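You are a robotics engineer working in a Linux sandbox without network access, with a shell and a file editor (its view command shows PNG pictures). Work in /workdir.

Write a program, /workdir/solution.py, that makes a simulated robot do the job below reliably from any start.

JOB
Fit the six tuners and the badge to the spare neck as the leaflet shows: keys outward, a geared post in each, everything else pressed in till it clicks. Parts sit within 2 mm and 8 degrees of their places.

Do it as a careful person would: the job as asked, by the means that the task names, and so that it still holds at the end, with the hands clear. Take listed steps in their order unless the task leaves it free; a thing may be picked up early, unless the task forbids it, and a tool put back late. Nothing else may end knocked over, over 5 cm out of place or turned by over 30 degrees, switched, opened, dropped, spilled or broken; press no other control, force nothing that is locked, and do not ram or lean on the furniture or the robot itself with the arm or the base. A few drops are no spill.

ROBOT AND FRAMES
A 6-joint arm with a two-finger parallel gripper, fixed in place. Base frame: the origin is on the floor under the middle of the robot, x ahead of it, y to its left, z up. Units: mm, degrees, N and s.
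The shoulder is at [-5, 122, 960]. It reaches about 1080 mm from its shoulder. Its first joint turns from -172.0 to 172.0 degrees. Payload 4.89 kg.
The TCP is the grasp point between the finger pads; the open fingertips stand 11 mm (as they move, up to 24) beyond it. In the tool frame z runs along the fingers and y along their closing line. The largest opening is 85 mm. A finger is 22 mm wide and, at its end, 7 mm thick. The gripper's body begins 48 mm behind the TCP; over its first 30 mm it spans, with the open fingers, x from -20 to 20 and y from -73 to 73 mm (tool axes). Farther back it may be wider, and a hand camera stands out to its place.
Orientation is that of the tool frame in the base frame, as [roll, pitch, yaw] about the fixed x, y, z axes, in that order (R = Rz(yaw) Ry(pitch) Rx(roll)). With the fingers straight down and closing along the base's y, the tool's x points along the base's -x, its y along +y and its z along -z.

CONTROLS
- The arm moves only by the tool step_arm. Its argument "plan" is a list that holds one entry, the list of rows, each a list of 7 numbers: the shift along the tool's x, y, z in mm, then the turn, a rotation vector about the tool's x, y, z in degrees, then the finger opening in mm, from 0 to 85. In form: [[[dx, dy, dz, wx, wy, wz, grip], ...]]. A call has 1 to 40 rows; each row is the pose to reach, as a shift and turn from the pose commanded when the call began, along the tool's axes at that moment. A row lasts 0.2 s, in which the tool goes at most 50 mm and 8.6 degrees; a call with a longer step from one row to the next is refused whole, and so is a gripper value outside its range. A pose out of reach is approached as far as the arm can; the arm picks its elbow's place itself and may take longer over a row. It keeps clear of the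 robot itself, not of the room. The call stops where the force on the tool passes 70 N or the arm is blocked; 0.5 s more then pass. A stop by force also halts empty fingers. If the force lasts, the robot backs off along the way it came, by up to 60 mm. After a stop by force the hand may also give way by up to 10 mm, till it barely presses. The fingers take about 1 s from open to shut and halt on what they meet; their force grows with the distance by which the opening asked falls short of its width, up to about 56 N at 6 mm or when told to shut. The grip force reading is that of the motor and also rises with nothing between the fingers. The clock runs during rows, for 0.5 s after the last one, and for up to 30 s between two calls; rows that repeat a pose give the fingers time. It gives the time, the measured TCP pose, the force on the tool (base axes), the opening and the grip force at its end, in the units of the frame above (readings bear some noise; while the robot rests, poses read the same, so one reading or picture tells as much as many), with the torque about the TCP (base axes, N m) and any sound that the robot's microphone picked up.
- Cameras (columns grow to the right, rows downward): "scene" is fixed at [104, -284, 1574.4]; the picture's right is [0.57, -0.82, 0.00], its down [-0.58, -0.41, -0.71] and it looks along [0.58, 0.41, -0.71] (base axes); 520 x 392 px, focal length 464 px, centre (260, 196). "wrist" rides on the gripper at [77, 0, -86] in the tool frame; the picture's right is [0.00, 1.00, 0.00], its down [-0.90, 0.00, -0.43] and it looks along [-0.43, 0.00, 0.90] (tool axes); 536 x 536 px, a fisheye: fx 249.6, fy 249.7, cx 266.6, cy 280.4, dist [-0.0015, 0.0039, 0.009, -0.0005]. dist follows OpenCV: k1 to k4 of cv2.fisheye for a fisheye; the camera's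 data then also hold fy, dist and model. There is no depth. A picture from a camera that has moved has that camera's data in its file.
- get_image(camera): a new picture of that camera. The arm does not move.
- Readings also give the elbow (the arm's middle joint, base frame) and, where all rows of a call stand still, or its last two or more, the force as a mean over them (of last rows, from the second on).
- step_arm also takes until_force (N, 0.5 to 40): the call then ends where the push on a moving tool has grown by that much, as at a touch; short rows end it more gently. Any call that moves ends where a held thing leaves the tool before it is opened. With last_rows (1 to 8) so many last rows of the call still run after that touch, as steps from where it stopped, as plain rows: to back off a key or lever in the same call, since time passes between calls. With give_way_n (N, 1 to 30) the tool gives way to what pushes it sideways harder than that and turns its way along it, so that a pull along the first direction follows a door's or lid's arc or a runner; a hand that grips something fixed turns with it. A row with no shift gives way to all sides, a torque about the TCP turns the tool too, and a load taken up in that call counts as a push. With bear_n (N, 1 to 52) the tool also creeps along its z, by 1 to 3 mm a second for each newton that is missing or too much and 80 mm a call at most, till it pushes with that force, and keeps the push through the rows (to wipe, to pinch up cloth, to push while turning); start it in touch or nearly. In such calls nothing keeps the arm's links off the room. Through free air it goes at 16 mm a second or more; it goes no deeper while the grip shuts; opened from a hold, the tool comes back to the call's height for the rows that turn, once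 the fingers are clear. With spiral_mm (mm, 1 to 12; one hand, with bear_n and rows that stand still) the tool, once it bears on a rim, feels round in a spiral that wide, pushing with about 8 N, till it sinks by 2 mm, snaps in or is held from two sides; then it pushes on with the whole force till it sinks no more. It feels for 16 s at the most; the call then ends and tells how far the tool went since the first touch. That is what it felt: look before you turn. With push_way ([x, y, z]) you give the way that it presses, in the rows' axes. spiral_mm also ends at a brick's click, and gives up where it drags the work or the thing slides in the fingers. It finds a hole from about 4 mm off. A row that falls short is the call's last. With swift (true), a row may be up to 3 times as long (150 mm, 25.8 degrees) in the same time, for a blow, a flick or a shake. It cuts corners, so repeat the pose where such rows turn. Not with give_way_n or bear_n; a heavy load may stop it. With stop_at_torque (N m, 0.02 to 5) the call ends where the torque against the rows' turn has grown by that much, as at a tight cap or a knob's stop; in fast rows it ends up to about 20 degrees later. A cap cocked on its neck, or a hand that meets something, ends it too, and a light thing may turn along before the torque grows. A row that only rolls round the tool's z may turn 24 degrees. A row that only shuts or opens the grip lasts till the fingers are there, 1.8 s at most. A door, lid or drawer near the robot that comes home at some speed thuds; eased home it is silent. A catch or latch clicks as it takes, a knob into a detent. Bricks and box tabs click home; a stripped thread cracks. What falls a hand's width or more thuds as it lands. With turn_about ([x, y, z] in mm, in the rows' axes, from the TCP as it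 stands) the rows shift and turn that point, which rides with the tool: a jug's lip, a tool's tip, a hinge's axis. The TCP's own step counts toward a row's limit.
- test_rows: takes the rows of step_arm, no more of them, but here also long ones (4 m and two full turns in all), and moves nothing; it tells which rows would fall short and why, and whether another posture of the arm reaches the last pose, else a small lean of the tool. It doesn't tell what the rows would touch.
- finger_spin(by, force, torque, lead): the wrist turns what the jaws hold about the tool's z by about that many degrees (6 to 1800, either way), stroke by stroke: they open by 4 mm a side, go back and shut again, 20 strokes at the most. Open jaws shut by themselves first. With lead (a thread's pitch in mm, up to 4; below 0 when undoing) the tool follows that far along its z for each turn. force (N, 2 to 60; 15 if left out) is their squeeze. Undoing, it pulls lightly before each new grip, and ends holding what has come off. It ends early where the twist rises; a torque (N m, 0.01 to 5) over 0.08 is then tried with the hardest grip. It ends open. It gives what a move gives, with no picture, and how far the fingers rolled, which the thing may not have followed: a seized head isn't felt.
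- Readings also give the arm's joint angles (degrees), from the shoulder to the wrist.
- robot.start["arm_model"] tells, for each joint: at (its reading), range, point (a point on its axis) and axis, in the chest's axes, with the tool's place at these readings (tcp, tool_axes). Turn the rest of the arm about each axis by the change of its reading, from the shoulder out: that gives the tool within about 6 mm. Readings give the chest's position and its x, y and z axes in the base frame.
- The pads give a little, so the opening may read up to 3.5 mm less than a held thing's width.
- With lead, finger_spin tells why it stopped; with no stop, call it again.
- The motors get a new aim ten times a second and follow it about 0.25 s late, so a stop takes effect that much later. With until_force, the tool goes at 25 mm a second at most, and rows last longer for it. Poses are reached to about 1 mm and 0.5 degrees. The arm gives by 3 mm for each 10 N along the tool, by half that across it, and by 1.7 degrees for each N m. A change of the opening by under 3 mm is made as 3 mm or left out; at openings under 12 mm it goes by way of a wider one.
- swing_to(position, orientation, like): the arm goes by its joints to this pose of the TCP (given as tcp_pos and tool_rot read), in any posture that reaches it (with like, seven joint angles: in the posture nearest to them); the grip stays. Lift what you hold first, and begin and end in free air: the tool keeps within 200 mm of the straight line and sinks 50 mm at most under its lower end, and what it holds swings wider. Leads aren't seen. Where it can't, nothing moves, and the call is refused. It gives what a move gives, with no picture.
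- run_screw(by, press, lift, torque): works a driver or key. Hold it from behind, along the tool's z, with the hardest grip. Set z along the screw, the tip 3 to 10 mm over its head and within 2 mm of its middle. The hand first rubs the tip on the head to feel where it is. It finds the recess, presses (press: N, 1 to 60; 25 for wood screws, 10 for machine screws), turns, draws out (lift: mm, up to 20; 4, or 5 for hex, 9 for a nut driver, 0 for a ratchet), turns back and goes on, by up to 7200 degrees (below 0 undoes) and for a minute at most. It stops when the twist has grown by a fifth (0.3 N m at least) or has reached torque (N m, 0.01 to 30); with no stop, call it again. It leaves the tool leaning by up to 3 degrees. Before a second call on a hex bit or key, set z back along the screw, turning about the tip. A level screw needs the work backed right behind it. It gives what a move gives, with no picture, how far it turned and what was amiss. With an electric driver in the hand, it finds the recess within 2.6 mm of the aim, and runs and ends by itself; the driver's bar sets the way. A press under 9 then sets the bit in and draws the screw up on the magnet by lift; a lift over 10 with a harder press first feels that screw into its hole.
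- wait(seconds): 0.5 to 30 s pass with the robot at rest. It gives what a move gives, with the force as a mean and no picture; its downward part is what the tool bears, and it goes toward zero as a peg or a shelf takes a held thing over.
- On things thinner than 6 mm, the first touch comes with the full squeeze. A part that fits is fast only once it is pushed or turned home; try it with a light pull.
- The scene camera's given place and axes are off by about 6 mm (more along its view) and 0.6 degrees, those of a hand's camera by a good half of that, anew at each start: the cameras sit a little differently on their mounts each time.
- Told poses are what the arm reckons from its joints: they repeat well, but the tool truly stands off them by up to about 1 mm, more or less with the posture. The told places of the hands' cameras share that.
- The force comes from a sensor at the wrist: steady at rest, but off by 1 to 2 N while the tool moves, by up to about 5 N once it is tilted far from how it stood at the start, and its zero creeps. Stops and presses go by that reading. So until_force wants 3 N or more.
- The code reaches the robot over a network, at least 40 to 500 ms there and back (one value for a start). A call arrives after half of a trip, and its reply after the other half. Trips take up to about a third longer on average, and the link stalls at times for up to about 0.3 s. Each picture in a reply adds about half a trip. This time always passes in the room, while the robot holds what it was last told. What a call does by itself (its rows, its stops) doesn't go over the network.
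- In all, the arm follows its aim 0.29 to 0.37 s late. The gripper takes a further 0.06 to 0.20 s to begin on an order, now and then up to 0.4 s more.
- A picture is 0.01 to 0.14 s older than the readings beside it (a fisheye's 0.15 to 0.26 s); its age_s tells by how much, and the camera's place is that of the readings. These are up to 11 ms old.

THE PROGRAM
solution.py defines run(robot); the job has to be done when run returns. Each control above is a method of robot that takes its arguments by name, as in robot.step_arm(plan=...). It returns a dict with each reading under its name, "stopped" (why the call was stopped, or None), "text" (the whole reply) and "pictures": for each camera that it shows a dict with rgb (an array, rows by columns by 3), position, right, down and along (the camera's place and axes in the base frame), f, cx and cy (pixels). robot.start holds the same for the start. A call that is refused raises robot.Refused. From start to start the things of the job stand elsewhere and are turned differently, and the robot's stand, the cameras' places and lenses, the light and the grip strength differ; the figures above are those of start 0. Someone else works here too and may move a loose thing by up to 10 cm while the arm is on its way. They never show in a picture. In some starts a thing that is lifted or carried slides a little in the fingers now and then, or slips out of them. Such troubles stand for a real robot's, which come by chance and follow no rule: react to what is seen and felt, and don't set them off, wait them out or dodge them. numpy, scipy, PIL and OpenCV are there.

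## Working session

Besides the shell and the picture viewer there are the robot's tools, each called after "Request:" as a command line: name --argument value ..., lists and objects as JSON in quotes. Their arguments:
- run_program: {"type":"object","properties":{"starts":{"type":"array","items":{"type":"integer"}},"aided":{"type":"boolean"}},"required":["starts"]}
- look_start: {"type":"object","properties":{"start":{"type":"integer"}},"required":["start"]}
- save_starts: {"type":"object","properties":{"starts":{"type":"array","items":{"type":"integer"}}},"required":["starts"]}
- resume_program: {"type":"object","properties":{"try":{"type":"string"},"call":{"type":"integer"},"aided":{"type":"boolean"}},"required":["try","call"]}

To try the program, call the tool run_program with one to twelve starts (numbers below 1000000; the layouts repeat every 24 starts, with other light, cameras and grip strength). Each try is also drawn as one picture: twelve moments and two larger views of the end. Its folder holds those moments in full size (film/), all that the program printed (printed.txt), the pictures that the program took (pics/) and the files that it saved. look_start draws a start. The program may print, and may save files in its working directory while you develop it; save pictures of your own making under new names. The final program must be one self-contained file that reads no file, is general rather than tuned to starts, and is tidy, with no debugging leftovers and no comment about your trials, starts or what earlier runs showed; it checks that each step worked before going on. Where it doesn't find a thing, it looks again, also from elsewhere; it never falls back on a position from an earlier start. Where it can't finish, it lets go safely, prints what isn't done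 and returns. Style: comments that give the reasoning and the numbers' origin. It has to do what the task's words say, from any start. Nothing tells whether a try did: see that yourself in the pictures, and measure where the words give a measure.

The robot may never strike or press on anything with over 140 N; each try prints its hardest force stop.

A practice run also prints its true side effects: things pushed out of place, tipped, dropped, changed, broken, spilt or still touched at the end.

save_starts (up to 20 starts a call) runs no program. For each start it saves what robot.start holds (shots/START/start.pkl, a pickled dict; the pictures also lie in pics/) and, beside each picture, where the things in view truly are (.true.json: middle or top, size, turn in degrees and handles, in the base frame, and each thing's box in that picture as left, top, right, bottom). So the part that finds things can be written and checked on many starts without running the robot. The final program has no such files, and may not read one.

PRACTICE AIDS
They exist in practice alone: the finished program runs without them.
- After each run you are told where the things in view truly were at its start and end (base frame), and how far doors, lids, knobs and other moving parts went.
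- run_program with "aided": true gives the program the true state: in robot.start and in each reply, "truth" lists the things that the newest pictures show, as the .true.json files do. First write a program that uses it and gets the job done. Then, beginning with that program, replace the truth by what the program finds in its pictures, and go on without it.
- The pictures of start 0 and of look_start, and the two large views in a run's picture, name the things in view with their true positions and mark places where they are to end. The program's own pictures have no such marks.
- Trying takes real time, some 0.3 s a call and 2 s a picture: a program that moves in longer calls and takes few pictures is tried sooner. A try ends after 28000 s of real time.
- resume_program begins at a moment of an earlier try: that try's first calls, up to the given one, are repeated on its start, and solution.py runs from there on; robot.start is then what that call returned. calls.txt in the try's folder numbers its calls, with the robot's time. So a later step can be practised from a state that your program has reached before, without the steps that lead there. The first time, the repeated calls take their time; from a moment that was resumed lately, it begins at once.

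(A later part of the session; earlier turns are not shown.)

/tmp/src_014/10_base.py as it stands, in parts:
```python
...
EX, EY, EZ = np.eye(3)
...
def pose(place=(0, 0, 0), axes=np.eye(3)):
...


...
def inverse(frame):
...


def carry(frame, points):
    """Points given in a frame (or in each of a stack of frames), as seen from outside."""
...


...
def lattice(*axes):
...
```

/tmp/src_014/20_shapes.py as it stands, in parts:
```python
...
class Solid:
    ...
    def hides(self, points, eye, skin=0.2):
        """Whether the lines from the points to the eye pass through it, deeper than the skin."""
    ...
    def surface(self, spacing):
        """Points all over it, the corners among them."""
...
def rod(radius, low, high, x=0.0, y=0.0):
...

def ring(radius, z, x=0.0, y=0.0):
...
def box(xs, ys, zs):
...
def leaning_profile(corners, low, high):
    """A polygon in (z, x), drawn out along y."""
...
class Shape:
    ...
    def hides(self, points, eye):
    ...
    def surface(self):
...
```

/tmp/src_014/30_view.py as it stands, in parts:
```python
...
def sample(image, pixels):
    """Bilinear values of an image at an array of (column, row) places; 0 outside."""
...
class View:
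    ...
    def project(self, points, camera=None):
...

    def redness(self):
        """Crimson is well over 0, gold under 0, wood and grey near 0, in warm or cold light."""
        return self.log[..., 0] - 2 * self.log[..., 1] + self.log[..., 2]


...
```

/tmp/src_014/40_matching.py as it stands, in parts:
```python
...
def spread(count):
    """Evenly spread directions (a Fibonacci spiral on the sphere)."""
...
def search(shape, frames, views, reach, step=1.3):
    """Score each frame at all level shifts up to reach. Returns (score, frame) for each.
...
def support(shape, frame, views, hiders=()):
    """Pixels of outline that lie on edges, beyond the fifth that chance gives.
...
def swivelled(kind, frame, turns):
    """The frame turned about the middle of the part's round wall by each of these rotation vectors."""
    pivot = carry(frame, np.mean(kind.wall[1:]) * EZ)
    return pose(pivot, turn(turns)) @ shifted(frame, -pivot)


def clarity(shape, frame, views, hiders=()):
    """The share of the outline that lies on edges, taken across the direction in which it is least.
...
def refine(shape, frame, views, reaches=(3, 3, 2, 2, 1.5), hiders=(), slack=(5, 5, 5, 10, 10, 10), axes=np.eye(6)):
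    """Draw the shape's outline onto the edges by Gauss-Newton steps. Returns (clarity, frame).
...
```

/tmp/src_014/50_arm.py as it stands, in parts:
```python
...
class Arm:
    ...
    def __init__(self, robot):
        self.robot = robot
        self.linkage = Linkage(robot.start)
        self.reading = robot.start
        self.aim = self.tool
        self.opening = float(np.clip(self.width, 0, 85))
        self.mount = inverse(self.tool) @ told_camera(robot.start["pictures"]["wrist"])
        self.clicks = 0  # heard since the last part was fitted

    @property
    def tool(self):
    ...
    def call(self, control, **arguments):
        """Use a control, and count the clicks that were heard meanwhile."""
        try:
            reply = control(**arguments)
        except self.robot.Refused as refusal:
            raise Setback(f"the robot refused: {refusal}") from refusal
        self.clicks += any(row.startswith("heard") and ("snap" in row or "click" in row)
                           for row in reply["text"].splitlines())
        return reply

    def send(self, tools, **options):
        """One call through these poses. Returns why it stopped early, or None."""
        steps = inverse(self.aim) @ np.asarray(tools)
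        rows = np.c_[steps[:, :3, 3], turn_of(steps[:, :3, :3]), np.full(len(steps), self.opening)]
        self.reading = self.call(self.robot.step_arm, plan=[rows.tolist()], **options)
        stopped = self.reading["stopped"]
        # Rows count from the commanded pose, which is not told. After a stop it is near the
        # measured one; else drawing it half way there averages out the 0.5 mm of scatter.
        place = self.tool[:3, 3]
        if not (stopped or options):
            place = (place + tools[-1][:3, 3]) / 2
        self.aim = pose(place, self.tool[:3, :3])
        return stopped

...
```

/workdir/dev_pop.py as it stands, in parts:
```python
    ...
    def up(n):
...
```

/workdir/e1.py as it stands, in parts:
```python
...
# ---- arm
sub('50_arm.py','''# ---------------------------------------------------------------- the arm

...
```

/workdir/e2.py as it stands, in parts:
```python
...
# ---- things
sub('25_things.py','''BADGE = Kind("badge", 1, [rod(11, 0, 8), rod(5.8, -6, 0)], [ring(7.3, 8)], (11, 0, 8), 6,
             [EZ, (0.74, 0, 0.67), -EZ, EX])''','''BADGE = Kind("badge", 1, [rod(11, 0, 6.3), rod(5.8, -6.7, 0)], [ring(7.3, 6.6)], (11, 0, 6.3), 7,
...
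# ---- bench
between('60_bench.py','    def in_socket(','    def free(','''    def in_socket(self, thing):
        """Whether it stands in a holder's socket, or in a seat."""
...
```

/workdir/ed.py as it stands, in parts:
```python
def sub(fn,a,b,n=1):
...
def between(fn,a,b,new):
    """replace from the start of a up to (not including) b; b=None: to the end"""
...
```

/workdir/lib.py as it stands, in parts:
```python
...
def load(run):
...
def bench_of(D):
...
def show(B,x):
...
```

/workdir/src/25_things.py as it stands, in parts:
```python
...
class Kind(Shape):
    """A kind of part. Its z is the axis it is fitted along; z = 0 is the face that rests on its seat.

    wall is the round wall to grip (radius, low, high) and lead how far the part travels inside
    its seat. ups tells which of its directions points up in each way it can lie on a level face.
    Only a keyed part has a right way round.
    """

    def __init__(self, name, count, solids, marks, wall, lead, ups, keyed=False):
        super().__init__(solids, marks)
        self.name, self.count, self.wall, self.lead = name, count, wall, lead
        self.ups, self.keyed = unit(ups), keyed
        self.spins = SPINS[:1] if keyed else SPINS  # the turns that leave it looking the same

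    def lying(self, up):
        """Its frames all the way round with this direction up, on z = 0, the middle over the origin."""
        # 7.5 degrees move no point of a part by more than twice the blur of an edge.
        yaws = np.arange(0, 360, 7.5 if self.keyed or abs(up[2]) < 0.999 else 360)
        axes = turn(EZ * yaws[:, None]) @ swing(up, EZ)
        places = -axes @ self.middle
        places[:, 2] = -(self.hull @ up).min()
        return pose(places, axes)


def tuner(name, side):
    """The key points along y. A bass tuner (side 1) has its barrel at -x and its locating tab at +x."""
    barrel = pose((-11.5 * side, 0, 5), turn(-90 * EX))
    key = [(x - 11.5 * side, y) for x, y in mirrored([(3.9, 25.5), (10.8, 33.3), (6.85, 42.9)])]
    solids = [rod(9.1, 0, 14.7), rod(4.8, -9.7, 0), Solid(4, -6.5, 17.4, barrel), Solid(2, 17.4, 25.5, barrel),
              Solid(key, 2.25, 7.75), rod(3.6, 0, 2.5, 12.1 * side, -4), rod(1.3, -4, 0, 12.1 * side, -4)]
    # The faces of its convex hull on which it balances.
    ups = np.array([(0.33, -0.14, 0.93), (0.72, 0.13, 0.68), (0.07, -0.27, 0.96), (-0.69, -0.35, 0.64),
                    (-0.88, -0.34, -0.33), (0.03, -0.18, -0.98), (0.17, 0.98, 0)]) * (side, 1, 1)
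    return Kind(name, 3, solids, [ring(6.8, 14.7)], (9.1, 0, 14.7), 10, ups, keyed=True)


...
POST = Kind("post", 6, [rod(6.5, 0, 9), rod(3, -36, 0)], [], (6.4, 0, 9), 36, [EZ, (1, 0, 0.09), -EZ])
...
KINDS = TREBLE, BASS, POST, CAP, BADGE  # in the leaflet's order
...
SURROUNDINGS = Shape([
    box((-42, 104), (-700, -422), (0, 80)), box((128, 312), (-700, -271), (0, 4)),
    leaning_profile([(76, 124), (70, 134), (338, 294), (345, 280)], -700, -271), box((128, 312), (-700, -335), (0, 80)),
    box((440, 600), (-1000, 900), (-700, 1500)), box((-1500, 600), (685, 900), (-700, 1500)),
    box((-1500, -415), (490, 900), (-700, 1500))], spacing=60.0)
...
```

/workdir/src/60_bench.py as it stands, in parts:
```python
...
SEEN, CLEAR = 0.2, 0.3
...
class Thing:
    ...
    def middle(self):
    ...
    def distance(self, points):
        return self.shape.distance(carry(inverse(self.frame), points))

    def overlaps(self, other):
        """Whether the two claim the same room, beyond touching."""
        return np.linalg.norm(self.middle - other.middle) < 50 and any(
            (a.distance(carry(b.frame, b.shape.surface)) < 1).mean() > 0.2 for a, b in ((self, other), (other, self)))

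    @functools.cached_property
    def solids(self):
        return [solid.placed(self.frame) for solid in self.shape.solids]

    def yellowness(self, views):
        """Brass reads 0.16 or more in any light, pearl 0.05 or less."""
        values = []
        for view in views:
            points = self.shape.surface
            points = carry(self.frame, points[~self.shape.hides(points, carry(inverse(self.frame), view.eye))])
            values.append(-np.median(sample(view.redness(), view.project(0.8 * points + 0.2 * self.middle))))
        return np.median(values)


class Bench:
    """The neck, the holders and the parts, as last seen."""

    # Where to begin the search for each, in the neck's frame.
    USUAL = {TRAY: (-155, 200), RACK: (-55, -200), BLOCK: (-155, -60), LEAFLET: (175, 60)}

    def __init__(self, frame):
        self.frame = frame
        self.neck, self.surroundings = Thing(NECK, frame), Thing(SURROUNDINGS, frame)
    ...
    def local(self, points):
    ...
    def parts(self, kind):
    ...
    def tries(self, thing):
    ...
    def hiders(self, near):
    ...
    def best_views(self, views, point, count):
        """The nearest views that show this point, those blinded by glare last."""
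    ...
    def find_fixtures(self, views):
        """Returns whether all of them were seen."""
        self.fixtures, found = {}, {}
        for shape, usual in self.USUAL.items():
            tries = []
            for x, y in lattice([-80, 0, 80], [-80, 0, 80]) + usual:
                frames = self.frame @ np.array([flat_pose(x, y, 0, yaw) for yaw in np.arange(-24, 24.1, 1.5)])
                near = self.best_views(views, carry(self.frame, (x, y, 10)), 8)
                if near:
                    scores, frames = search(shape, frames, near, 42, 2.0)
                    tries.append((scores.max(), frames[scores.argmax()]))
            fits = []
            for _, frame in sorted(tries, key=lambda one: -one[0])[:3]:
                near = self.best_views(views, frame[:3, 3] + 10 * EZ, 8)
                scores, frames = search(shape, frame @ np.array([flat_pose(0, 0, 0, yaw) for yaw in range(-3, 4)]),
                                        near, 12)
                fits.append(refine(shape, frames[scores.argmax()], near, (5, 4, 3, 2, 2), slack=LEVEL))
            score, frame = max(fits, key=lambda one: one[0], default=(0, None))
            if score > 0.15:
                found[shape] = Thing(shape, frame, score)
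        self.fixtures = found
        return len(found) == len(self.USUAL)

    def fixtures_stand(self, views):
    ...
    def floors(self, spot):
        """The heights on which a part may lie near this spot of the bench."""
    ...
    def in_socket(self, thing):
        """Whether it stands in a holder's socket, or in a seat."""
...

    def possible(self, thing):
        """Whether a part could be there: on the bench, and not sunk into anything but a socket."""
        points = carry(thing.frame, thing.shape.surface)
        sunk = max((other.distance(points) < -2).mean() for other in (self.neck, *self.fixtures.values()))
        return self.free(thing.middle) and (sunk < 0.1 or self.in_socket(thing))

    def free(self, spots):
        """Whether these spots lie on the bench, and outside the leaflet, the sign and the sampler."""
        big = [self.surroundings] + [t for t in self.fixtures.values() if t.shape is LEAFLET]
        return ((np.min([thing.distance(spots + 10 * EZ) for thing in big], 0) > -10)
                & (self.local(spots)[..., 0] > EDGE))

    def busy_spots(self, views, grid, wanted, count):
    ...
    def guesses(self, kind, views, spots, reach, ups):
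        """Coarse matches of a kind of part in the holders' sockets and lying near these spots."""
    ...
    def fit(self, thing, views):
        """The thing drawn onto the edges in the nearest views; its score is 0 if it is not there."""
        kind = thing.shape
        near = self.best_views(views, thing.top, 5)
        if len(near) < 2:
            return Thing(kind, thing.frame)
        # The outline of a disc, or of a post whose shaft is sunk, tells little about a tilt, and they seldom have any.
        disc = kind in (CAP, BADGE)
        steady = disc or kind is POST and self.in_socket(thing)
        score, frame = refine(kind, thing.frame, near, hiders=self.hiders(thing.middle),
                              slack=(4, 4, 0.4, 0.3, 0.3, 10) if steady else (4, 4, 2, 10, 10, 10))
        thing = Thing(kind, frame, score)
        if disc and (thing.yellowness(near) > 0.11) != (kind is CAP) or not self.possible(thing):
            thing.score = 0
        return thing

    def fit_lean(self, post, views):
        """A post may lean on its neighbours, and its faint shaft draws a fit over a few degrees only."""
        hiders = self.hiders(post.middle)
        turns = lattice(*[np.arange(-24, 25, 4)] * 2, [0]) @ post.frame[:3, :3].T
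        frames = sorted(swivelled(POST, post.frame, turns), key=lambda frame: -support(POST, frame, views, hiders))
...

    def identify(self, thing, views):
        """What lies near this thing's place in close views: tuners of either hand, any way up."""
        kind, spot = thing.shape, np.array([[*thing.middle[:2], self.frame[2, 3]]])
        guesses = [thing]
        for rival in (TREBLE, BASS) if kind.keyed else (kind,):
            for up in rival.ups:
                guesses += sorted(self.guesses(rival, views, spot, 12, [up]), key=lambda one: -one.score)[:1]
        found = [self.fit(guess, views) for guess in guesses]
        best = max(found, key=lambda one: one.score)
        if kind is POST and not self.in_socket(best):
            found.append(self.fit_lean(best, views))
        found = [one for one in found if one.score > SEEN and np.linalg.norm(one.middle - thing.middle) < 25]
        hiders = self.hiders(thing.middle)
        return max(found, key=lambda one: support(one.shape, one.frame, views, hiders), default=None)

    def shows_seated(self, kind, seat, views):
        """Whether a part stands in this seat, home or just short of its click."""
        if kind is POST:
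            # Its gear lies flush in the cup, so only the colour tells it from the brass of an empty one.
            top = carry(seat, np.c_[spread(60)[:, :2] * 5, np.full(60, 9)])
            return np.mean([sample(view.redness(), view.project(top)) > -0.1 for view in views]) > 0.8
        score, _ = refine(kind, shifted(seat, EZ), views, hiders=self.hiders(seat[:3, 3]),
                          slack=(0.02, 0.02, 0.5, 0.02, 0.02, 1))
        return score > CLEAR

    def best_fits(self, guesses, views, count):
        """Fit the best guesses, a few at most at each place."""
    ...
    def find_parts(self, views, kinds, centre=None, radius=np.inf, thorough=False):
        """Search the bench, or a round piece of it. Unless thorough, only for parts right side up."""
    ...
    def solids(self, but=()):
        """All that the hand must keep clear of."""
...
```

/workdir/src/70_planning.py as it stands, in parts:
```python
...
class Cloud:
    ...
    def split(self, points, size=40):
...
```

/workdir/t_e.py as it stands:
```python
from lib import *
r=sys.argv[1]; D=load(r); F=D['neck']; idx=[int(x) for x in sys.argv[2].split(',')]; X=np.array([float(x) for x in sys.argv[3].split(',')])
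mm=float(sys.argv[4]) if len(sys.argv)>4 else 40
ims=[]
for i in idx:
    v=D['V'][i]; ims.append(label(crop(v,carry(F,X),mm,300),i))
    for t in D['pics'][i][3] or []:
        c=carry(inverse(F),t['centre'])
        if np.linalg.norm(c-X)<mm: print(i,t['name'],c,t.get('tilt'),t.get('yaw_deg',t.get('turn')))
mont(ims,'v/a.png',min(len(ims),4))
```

Request:
resume_program --try "015_start34" --call 335 --aided true

```text
start 34: the program ran to its end; ended at 950 s after 18 calls; force stops 0; side effects: none; picture: runs/016_start34/film.png
truly, at the start (base frame, mm): geared post middle [610.0, 4.0, 762.0], turned 97.0 degrees; geared post middle [699.0, -14.0, 762.0], turned -24.0 degrees; geared post middle [592.0, 78.0, 762.0], turned 122.0 degrees; geared post middle [868.0, 143.0, 762.0], turned -74.0 degrees; geared post middle [713.0, 52.0, 762.0], turned 144.0 degrees; geared post middle [635.0, 115.0, 762.0], turned 146.0 degrees; treble tuner middle [565.0, 165.0, 752.0], turned -162.0 degrees; treble tuner middle [764.0, 298.0, 750.0], turned -69.0 degrees; treble tuner middle [571.0, 297.0, 750.0], turned 14.0 degrees; bass tuner middle [672.0, 545.0, 750.0], turned -16.0 degrees; bass tuner middle [753.0, 369.0, 752.0], turned -113.0 degrees; bass tuner middle [582.0, -67.0, 752.0], turned -109.0 degrees; tuner cap middle [662.0, -148.0, 763.0], turned -86.0 degrees; tuner cap middle [705.0, -145.0, 763.0], turned -86.0 degrees; tuner cap middle [748.0, -142.0, 763.0], turned -86.0 degrees; tuner cap middle [791.0, -139.0, 763.0], turned -86.0 degrees
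truly, at the end (base frame, mm): geared post middle [610.0, 4.0, 762.0], turned 97.0 degrees; geared post middle [699.0, -14.0, 762.0], turned -24.0 degrees; geared post middle [592.0, 78.0, 762.0], turned 122.0 degrees; geared post middle [713.0, 52.0, 762.0], turned 144.0 degrees; geared post middle [635.0, 115.0, 762.0], turned 146.0 degrees; treble tuner middle [854.0, 52.0, 791.0], turned -91.0 degrees; treble tuner middle [854.0, 97.0, 792.0], turned -88.0 degrees; bass tuner middle [776.0, 53.0, 792.0], turned -91.0 degrees; bass tuner middle [582.0, -67.0, 752.0], turned -109.0 degrees; tuner cap middle [662.0, -148.0, 763.0], turned -86.0 degrees; tuner cap middle [705.0, -145.0, 763.0], turned -86.0 degrees; tuner cap middle [748.0, -142.0, 763.0], turned -86.0 degrees; tuner cap middle [791.0, -139.0, 763.0], turned -86.0 degrees; tuner cap middle [834.0, -135.0, 763.0], turned -86.0 degrees; tuner cap middle [877.0, -132.0, 763.0], turned -86.0 degrees; pearl badge middle [736.0, 145.0, 747.0], turned -100.0 degrees
start 918.3 [796.3, 55.3, 828.3] [-4.4, 0.4, 51.4] None ['heard: snap']
up 920.1 [794.2, 55.5, 831.2] [-0.1, -0.9, -1.0] None ['heard: pop']
time_s: 920.1
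tcp_pos: [794.2, 55.5, 831.2]
tool_rot: [179.8, 0.1, -90.0]
force: [-0.1, -0.9, -1.0]
moment: [0.12, -0.02, 0.0]
grip_width: 0.0
gripper_force: 50.0
joint angles: [-6.2, 42.5, 0.0, 78.1, 120.4, 90.0, -96.2]
elbow: [346.0, -23.9, 1272.9]
joints allow a turn about the tool's z of: [270.0, -80.0]
chest position: [0.1, 0.0, 960.0]
chest axes: [[1.0, 0.0, 0.0], [0.0, 1.0, 0.0], [0.0, 0.0, 1.0]]
heard: pop
up 922.0 [794.1, 55.4, 861.2] [-0.1, -1.0, -0.8] None []
   truth {'name': 'bass tuner', 'centre': [776.0, 53.0, 793.0], 'size': [38.0, 52.0, 25.0], 'yaw': -91.0, 'tilt': 3, 'foot_top_z': [779.0, 807.0]}
over 924.2 [795.8, 55.7, 829.7] [0.3, -0.5, -0.1] None []
touch 926.1 [796.2, 55.6, 829.7] [0.0, -1.0, 0.1] stopped in row 4: the force on the tool changed by as much as was asked; the commanded pose now lies on the row's line, as far along as the tool got []
press 929.2 [796.6, 55.3, 828.0] [-15.3, 0.3, 53.3] None ['heard: snap']
up 931.0 [796.4, 55.4, 831.0] [0.1, -0.9, -0.9] None []
   truth {'name': 'bass tuner', 'centre': [776.0, 53.0, 792.0], 'size': [38.0, 52.0, 25.0], 'yaw': -91.0, 'tilt': 0, 'foot_top_z': [779.0, 804.0]}
over 933.3 [796.8, 55.4, 828.4] [-2.6, -0.2, 11.0] None []
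touch 935.3 [796.8, 55.4, 828.5] [0.2, -0.7, 0.6] stopped in row 4: the force on the tool changed by as much as was asked; the commanded pose now lies on the row's line, as far along as the tool got []
press 938.4 [796.9, 55.4, 828.1] [-14.4, 0.4, 51.6] None []
up 940.2 [797.1, 55.3, 831.3] [0.0, -0.9, -1.1] None []
   truth {'name': 'bass tuner', 'centre': [776.0, 53.0, 792.0], 'size': [38.0, 52.0, 25.0], 'yaw': -91.0, 'tilt': 0, 'foot_top_z': [779.0, 804.0]}
over 942.5 [796.5, 55.3, 828.3] [-1.0, -0.4, 11.0] None []
touch 944.3 [796.6, 55.3, 828.4] [0.6, -0.5, 0.7] stopped in row 4: the force on the tool changed by as much as was asked; the commanded pose now lies on the row's line, as far along as the tool got []
press 947.3 [796.6, 55.3, 828.0] [-14.3, 0.3, 51.5] None []
up 949.2 [796.7, 55.5, 831.4] [0.0, -0.5, -1.0] None []
   truth {'name': 'bass tuner', 'centre': [776.0, 53.0, 792.0], 'size': [38.0, 52.0, 25.0], 'yaw': -91.0, 'tilt': 0, 'foot_top_z': [779.0, 804.0]}
```

```bash
cd /workdir; export OMP_NUM_THREADS=1 OPENBLAS_NUM_THREADS=1; sed -n 17p runs/015_start34/dev.log | sed -E 's/ +/ /g'; python t_e.py 015_start34 35,38,39,40,41,42,43,44 53,43,22 45
```

```text
 254 found <po [-101.8 -47.7 22.4] tilt 1 key 90 s0.53> <po [-223.1 -21.2 22.8] tilt 0 key 90 s0.45> <po [-205.5 -95.2 22.5] tilt 1 key 90 s0.40> <po [-116.9 -113.8 22.5] tilt 1 key 90 s0.40> <po [-180.4 16. 22.8] tilt 0 key 90 s0.35> <po [-69.1 44.8 20.9] tilt 7 key 90 s0.27> <po [ 213.3 -125.4 23.2] tilt 4 key 90 s0.22> <po [ 22.1 111.4 52. ] tilt 85 key 172 s0.21> {'thorough': True}
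35 geared post [52.8 43.  21.4] 0 None
38 geared post [52.8 43.  21.4] 0 None
39 geared post [51.8 43.  22.4] 0 None
40 geared post [51.8 43.  22.4] 0 None
41 geared post [51.8 43.  22.4] 0 None
42 geared post [51.8 43.  22.4] 0 None
43 geared post [51.8 43.  22.4] 0 None
44 geared post [51.8 43.  22.4] 0 None
```

View /workdir/v/a.png

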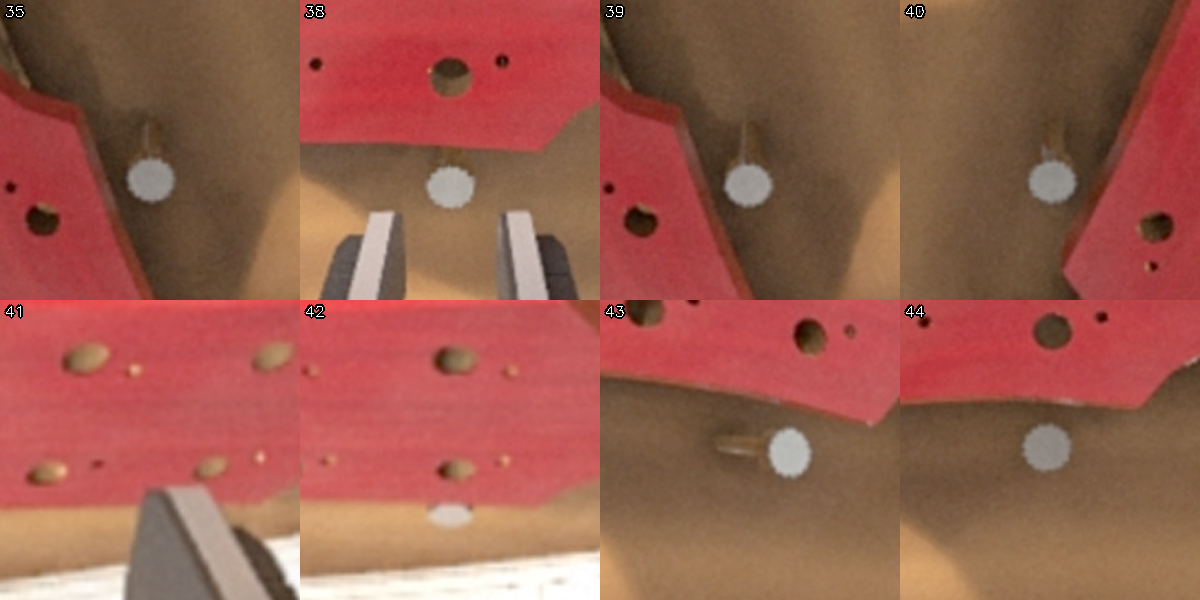

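```bash
cd /workdir; export OMP_NUM_THREADS=1 OPENBLAS_NUM_THREADS=1; cat > t_f.py <<'E'
from lib import *
D=load('015_start34'); B=bench_of(D); V=D['V'][39:46]
for i,v in enumerate(V): v.index=39+i
X=carry(B.frame,(52,43,0)); t=Thing(POST,B.frame@pose((52,43,36)))
near=B.best_views(V,t.top,5); print([v.index for v in near])
f=B.fit(t,V); print(show(B,f))
for v in near: print(v.index, clarity(POST,f.frame,[v],B.hiders(t.middle)))
tiles=carry(B.frame,lattice([42,81],[27,66],[0]))
for g in B.guesses(POST,V,tiles,21,POST.ups): print(show(B,g),'->',show(B,B.fit(g,V)))
E
python t_f.py
```

```text
[40, 39, 44, 45, 43]
<post [52.3 42.4 22.8] tilt 1 key 90 s0.55>
40 0.4772530167150418
39 0.4794717722891422
44 0.6028779027076675
45 0.43426067100464677
43 0.49228702993468043
<post [53.8 45.2 22.5] tilt 0 key 90 s0.50> -> <post [52.4 42.6 22.9] tilt 0 key 90 s0.56>
<post [52.5 43.9 22.5] tilt 180 key 90 s0.26> -> <post [52.1 43.7 23.1] tilt 174 key 90 s0.23>
<post [44.6 40.  54.2] tilt 85 key -173 s0.22> -> <post [44.5 39.2 52.1] tilt 83 key -174 s0.04>
<post [52.5 42.6 71.5] tilt 180 key 90 s0.21> -> <post [52.2 42.2 68.8] tilt 179 key 90 s0.22>
<post [31.5 43.9  5.2] tilt 85 key -8 s0.17> -> <post [31.5 43.9  5.2] tilt 85 key -8 s0.00>
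<post [53.6 43.9 22.5] tilt 180 key 90 s0.17> -> <post [53.2 43.8 23.1] tilt 175 key 90 s0.21>
<post [43.2 46.5 54.2] tilt 85 key -8 s0.20> -> <post [43.9 47.5 52.6] tilt 79 key -6 s0.06>
<post [44.5 45.2 54.2] tilt 85 key -173 s0.19> -> <post [44.4 45.  52.3] tilt 85 key -174 s0.06>
<post [80.9  4.9  5.2] tilt 85 key -30 s0.14> -> <post [81.4  5.6  3.6] tilt 92 key -37 s0.02>
<post [80.9  4.9  5.2] tilt 85 key 135 s0.13> -> <post [81.3  5.2  2.6] tilt 83 key 133 s0.02>
<post [58.9 72.6  5.2] tilt 85 key 135 s0.10> -> <post [58.6 72.2  3.3] tilt 77 key 137 s0.10>
<post [58.8 44.   5.2] tilt 85 key 37 s0.10> -> <post [57.6 44.   4.6] tilt 79 key 36 s0.11>
```

```bash
cd /workdir; export OMP_NUM_THREADS=1 OPENBLAS_NUM_THREADS=1; cat > t_f.py <<'E'
from lib import *
D=load('015_start34'); B=bench_of(D); V=D['V'][39:46]
for i,v in enumerate(V): v.index=39+i
tiles=carry(B.frame,lattice([21,60],[27,66],[0]))
for s in tiles:
  print(B.local(s),B.floors(s),[v.index for v in B.best_views(V,s+46*EZ,4)])
  for g in B.guesses(POST,V,s[None],21,POST.ups): print('  ',show(B,g),'->',show(B,B.fit(g,V)))
B.find_parts(V,[POST],carry(B.frame,(52,43,87)),130,True); print([show(B,t) for t in B.loose])
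for i in range(39,50): print(i,B.local(D['V'][i].eye))
E
python t_f.py
```

```text
[21. 27.  0.] [0, 49] []
   <post [43.1 16.5 54.2] tilt 85 key -8 s0.21> -> <post [43.3 16.3 52.3] tilt 89 key -7 s0.08>
   <post [41.8 17.8 54.2] tilt 85 key -15 s0.20> -> <post [42.  18.9 54.3] tilt 80 key -17 s0.13>
[21. 66.  0.] [0, 49] []
   <post [43.  46.4 54.2] tilt 85 key -8 s0.20> -> <post [43.9 47.5 52.5] tilt 79 key -7 s0.06>
   <post [43.1 60.7 54.2] tilt 85 key -0 s0.19> -> <post [43.  60.8 53.3] tilt 77 key 1 s0.10>
[60. 27.  0.] [0] [40, 39, 44, 43]
   <post [51.  46.5 22.5] tilt 0 key 90 s0.53> -> <post [51.7 45.8 25.2] tilt 3 key 90 s0.21>
   <post [52.3 41.3 22.5] tilt 180 key 90 s0.27> -> <post [52.  41.3 23.1] tilt 175 key 90 s0.26>
[60. 66.  0.] [0] [39, 40, 44, 45]
   <post [44.4 53.1 22.5] tilt 0 key 90 s0.18> -> <post [44.3 52.9 22.9] tilt 2 key 90 s0.16>
   <post [41.8 53.1  5.2] tilt 85 key -135 s0.16> -> <post [40.9 52.4  6.2] tilt 86 key -135 s0.14>
['<post [-63.4  62.3   3.4] tilt 74 key 138 s0.27>', '<post [52.  41.3 23.1] tilt 175 key 90 s0.26>', '<post [ 22.1 111.4  52. ] tilt 85 key 172 s0.21>']
39 [ 78.4 106.7 193.6]
40 [ 73.8 -22.8 192.7]
41 [-169.2  -54.4  169.9]
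42 [-168.8   45.1  170.1]
43 [ 53.9 -55.9 217.4]
44 [ 54.2  45.2 217.2]
45 [ 10.3 145.2 199.3]
46 [-25.8 262.5 184.7]
47 [-118.9  199.7  185.4]
48 [-29.3 133.6 184.9]
49 [-14.3 112.3 138.4]
```

```bash
cd /workdir; export OMP_NUM_THREADS=1 OPENBLAS_NUM_THREADS=1; cat > t_g.py <<'E'
from lib import *
import collections
def yel(t,views):
    vals=[]; s=t.shape.solids[0]; P=s.surface(2.4); mid=P.mean(0)
    for v in views:
        p=P[~t.shape.hides(P,carry(inverse(t.frame),v.eye))]
        vals.append(-np.median(sample(v.redness(),v.project(carry(t.frame,.8*p+.2*mid)))))
    return np.median(vals)
R=collections.defaultdict(list)
for r in sorted(glob.glob('runs/01[45]_*')):
    r=r[5:]; D=load(r); o=collections.defaultdict(list)
    for i,k,a,b in D['last']:
        t=Thing(KINDS[k],a); V=D['V'][i-3:i]
        tr=[x for j in range(i-3,i+1) for x in D['pics'][j][3] or [] if np.linalg.norm(x['centre']-t.middle)<5 and t.shape.name.split()[-1] in x['name']]
        y=yel(t,V); key=(t.shape.name.split()[-1], 'real' if tr else 'GHOST', 'up' if a[2,2]>.9 else 'lying')
        o[key].append(y)
    print(r,'; '.join(f"{' '.join(k)} {min(v):.2f}..{max(v):.2f}" for k,v in sorted(o.items())),flush=True)
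E
timeout 550 python t_g.py
```

```text
014_start1 badge GHOST up 0.02..0.02; cap GHOST up 0.36..0.37; cap real up 0.40..0.42; post real up 0.02..0.04; tuner real lying 0.29..0.32; tuner real up 0.29..0.34
014_start3 badge GHOST lying 0.00..0.00; badge GHOST up 0.01..0.02; cap GHOST up 0.24..0.24; cap real up 0.25..0.26; post real up -0.01..0.01; tuner real lying 0.20..0.24; tuner real up 0.21..0.24
014_start4 badge GHOST up 0.03..0.03; cap GHOST up 0.26..0.26; cap real up 0.27..0.27; post real lying 0.02..0.02; post real up -0.00..0.03; tuner real lying 0.23..0.25; tuner real up 0.23..0.25
014_start5 badge GHOST lying 0.01..0.03; badge GHOST up 0.03..0.03; cap GHOST up 0.28..0.28; cap real up 0.28..0.28; post real up -0.00..0.02; tuner real lying 0.18..0.27; tuner real up 0.24..0.28
014_start6 badge real up 0.02..0.02; cap real up 0.24..0.25; post real up -0.01..0.01; tuner real lying 0.20..0.22; tuner real up 0.21..0.27
014_start7 badge GHOST up -0.01..0.01; cap GHOST up 0.24..0.25; cap real up 0.25..0.25; post real up -0.02..0.03; tuner real lying 0.21..0.22; tuner real up 0.15..0.25
015_start26 tuner GHOST lying 0.27..0.27; tuner GHOST up 0.04..0.04; tuner real lying 0.25..0.29; tuner real up 0.25..0.30
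015_start32 post GHOST lying -0.03..0.12; post real lying 0.00..0.04; post real up 0.01..0.02; tuner real lying 0.22..0.27; tuner real up 0.21..0.24
015_start34 post GHOST lying 0.04..0.18; post GHOST up -0.58..-0.52; post real up -0.00..-0.00; tuner real lying 0.05..0.30; tuner real up 0.19..0.25
015_start37 tuner real lying 0.21..0.25; tuner real up 0.21..0.23
```

```bash
cd /workdir; cp -r src /tmp/src_015; cat > e6.py <<'E'
from ed import *
# ---- things
sub('25_things.py','''    wall is the round wall to grip (radius, low, high) and lead how far the part travels inside
    its seat. ups tells which of its directions points up in each way it can lie on a level face.
    Only a keyed part has a right way round.
    """

    def __init__(self, name, count, solids, marks, wall, lead, ups, keyed=False):
        super().__init__(solids, marks)
        self.name, self.count, self.wall, self.lead = name, count, wall, lead
''','''    Its first solid is the round wall by which it is fitted, the second its stem, if it has one. lead is how far
    it travels inside its seat. ups tells which of its directions points up in each way it can lie on a level face.
    Only a keyed part has a right way round.
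    """

    def __init__(self, name, solids, marks, lead, ups, keyed=False):
        super().__init__(solids, marks)
        self.name, self.wall, self.lead = name, solids[0], lead
        self.pivot = EZ * (self.wall.low + self.wall.high) / 2
''')
between('25_things.py','    # The faces of its convex hull on which it balances.','KINDS =','''    # The faces of its convex hull on which it balances, first the two on which it is laid out.
    ups = np.array([(0.72, 0.13, 0.68), (0.33, -0.14, 0.93), (0.07, -0.27, 0.96), (-0.69, -0.35, 0.64),
                    (0.98, 0.17, 0), (-0.88, -0.34, -0.33), (0.03, -0.18, -0.98)]) * (side, 1, 1)
    return Kind(name, solids, [ring(6.8, 14.7)], 10, ups, keyed=True)


TREBLE, BASS = tuner("treble tuner", -1), tuner("bass tuner", 1)
POST = Kind("post", [rod(6.5, 0, 9), rod(3, -36, 0)], [], 36, [EZ, (1, 0, 0.09), -EZ])
CAP = Kind("cap", [rod(11.2, -5, 3)], [ring(9.2, -5)], 5, [EZ, -EZ, EX])
BADGE = Kind("badge", [rod(11, 0, 6.3), rod(5.8, -6.7, 0)], [ring(7.3, 6.6)], 7, [EZ, (0.79, 0, 0.61), -EZ, EX])
''')
sub('25_things.py','''    box((-42, 104), (-700, -422), (0, 80)), box((128, 312), (-700, -271), (0, 4)),
    leaning_profile([(76, 124), (70, 134), (338, 294), (345, 280)], -700, -271), box((128, 312), (-700, -335), (0, 80)),
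''','''    box((-42, 104), (-700, -422), (0, 80)),
    leaning_profile([(-40, 128), (76, 124), (345, 280), (338, 312), (-40, 312)], -700, -271),
''')
# ---- matching
sub('40_matching.py','carry(frame, np.mean(kind.wall[1:]) * EZ)','carry(frame, kind.pivot)')
# ---- arm
sub('50_arm.py','''        self.clicks = 0  # heard since the last part was fitted
''','''        self.snaps = self.pops = 0  # how often a fit has been heard to click home, and to come out again
''')
sub('50_arm.py','''"""Use a control, and count the clicks that were heard meanwhile."""''','''"""Use a control, and count what was heard meanwhile."""''')
between('50_arm.py','        self.clicks += any(','        return reply','''        heard = " ".join(row for row in reply["text"].splitlines() if row.startswith("heard"))
        self.snaps += heard.count("snap") + heard.count("click")
        self.pops += heard.count("pop")
''')
between('50_arm.py','        # Rows count from the commanded pose','        self.aim = pose(place','''        # Rows count from the commanded pose, which is not told. After a stop or a push it has to be taken from
        # the measured one; else drawing it half way there averages out the 0.5 mm of scatter.
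        place = self.tool[:3, 3]
        if not (stopped or options) and np.linalg.norm(place - tools[-1][:3, 3]) < 2.5:
            place = (place + tools[-1][:3, 3]) / 2
''')
# ---- bench
between('60_bench.py','    def yellowness(self, views):','class Bench:','''    def rightly_coloured(self, views):
        """A cap reads 0.16 or more in yellow in any light, a gear and the pearl within 0.05 of grey."""
        kind, values = self.shape, []
        points = kind.wall.surface(2.4)
        for view in views:
            shown = points[~kind.hides(points, carry(inverse(self.frame), view.eye))]
            values.append(-np.median(sample(view.redness, view.project(carry(self.frame, 0.8 * shown + 0.2 * kind.pivot)))))
        return np.median(values) > 0.11 if kind is CAP else kind.keyed or abs(np.median(values)) < 0.11


''')
sub('30_view.py','    def redness(self):','    @functools.cached_property\n    def redness(self):')
sub('55_neck.py','view.redness()','view.redness'); sub('60_bench.py','view.redness()','view.redness')
sub('60_bench.py','''                    tries.append((scores.max(), frames[scores.argmax()]))
            fits = []
            for _, frame in sorted(tries, key=lambda one: -one[0])[:3]:
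                near = self.best_views(views, frame[:3, 3] + 10 * EZ, 8)
''','''                    tries.append((scores.max(), frames[scores.argmax()], near))
            fits = []
            for _, frame, near in sorted(tries, key=lambda one: -one[0])[:3]:
                near = self.best_views(views, frame[:3, 3] + 10 * EZ, 8) or near
''')
sub('60_bench.py','''        """Returns whether all of them were seen."""
        self.fixtures, found = {}, {}
''','''        """Find the holders and the leaflet. One that these views do not show is taken to be where it was."""
        found, self.fixtures = self.fixtures, {}
''')
sub('60_bench.py','''        self.fixtures = found
        return len(found) == len(self.USUAL)
''','''        self.fixtures = found
''')
between('60_bench.py','    def possible(self, thing):','    def free(self','''    def possible(self, thing):
        """Whether a part could be there: on the bench, borne by something, and not sunk into anything but a socket."""
        points = carry(thing.frame, thing.shape.surface)
        gaps = np.min([solid.distance(points) for solid in self.solids(but=self.loose)], 0)
        borne = min([gaps.min()] + [other.distance(points).min() for other in self.loose]) < 3
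        # The fitted parts' places are known best, and their edges are apt to pass for other parts.
        sunk = (gaps < -2).mean() > 0.1 or any((other.distance(points) < -1).mean() > 0.04 for other in self.fitted)
        return self.free(thing.middle) and (borne and not sunk or self.in_socket(thing))

''')
sub('60_bench.py','''> -10)
                & (self.local''','''> -8)
                & (self.local''')
between('60_bench.py','        # The outline of a disc, or of a post','    def fit_lean','''        # The outline of a disc, or of a post whose shaft is sunk, tells little about a tilt, and they seldom have any.
        steady = kind in (CAP, BADGE) or kind is POST and self.in_socket(thing)
        # A coarse match may be 4 mm off, too far for the edges to draw it in.
        score, frame = refine(kind, search(kind, thing.frame[None], near, 5)[1][0], near, hiders=self.hiders(thing.middle),
                              slack=(4, 4, 0.4, 0.3, 0.3, 10) if steady else (4, 4, 2, 10, 10, 10))
        thing = Thing(kind, frame, score)
        if score > SEEN and not (thing.rightly_coloured(near) and self.possible(thing)):
            thing.score = 0
        return thing

''')
between('60_bench.py','    def identify(self','    def shows_seated','''    def identify(self, thing, views):
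        """What lies near this thing's place in close views, or None: tuners of either hand, any way up."""
        kind, spot = thing.shape, np.array([[*thing.middle[:2], self.frame[2, 3]]])
        if len(views) < 2:
            return None

        def fits(ups, reach, count):
            guesses = [max(self.guesses(rival, views, spot, reach, [up]), key=lambda one: one.score, default=thing)
                       for rival in ((TREBLE, BASS) if kind.keyed else (kind,)) for up in ups(rival)]
            return [self.fit(guess, views) for guess in sorted(guesses, key=lambda one: -one.score)[:count]]

        found = [self.fit(thing, views)] + fits(lambda rival: rival.ups, 12, 14)
        best = max(found, key=lambda one: one.score)
        if best.score < 0.4:
            # It has got further away, or it leans on something. 100 ways up are 20 degrees apart.
            found += fits(lambda rival: spread(100) if kind.keyed else rival.ups, 24, 14)
            best = max(found, key=lambda one: one.score)
        if kind is POST and not self.in_socket(best):
            found.append(self.fit_lean(best, views))
        # A tuner has so many edges that it is always clear, and that a wrong pose is often seen.
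        found = [one for one in found if one.score > (CLEAR if kind.keyed else SEEN)
                 and np.linalg.norm(one.middle - thing.middle) < 40]
        hiders = self.hiders(thing.middle)
        return max(found, key=lambda one: support(one.shape, one.frame, views, hiders), default=None)

''')
sub('60_bench.py','''        if kind is POST:
            # Its gear''','''        if not views:
            return False
        if kind is POST:
            # Its gear''')
E
python e6.py; grep -n "kind.wall\|\.count\|clicks" src/*.py
```

```text
src/00_header.py:5:at closely, gripped so that it comes upright over its seat, and pressed in until it clicks.
src/50_arm.py:112:        self.snaps += heard.count("snap") + heard.count("click")
src/50_arm.py:113:        self.pops += heard.count("pop")
src/60_bench.py:39:        points = kind.wall.surface(2.4)
src/70_planning.py:102:    radius, low, high = kind.wall
src/75_worker.py:7:    centre = np.mean(kind.wall[1:]) * EZ
src/75_worker.py:180:            if self.arm.clicks or self.short_of(target) < within:
src/80_job.py:134:        if kind is not POST and not self.arm.clicks:
src/80_job.py:145:        if kind is POST or not self.arm.clicks:
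src/80_job.py:151:                if not self.arm.clicks:
src/80_job.py:154:        self.arm.clicks = 0
```

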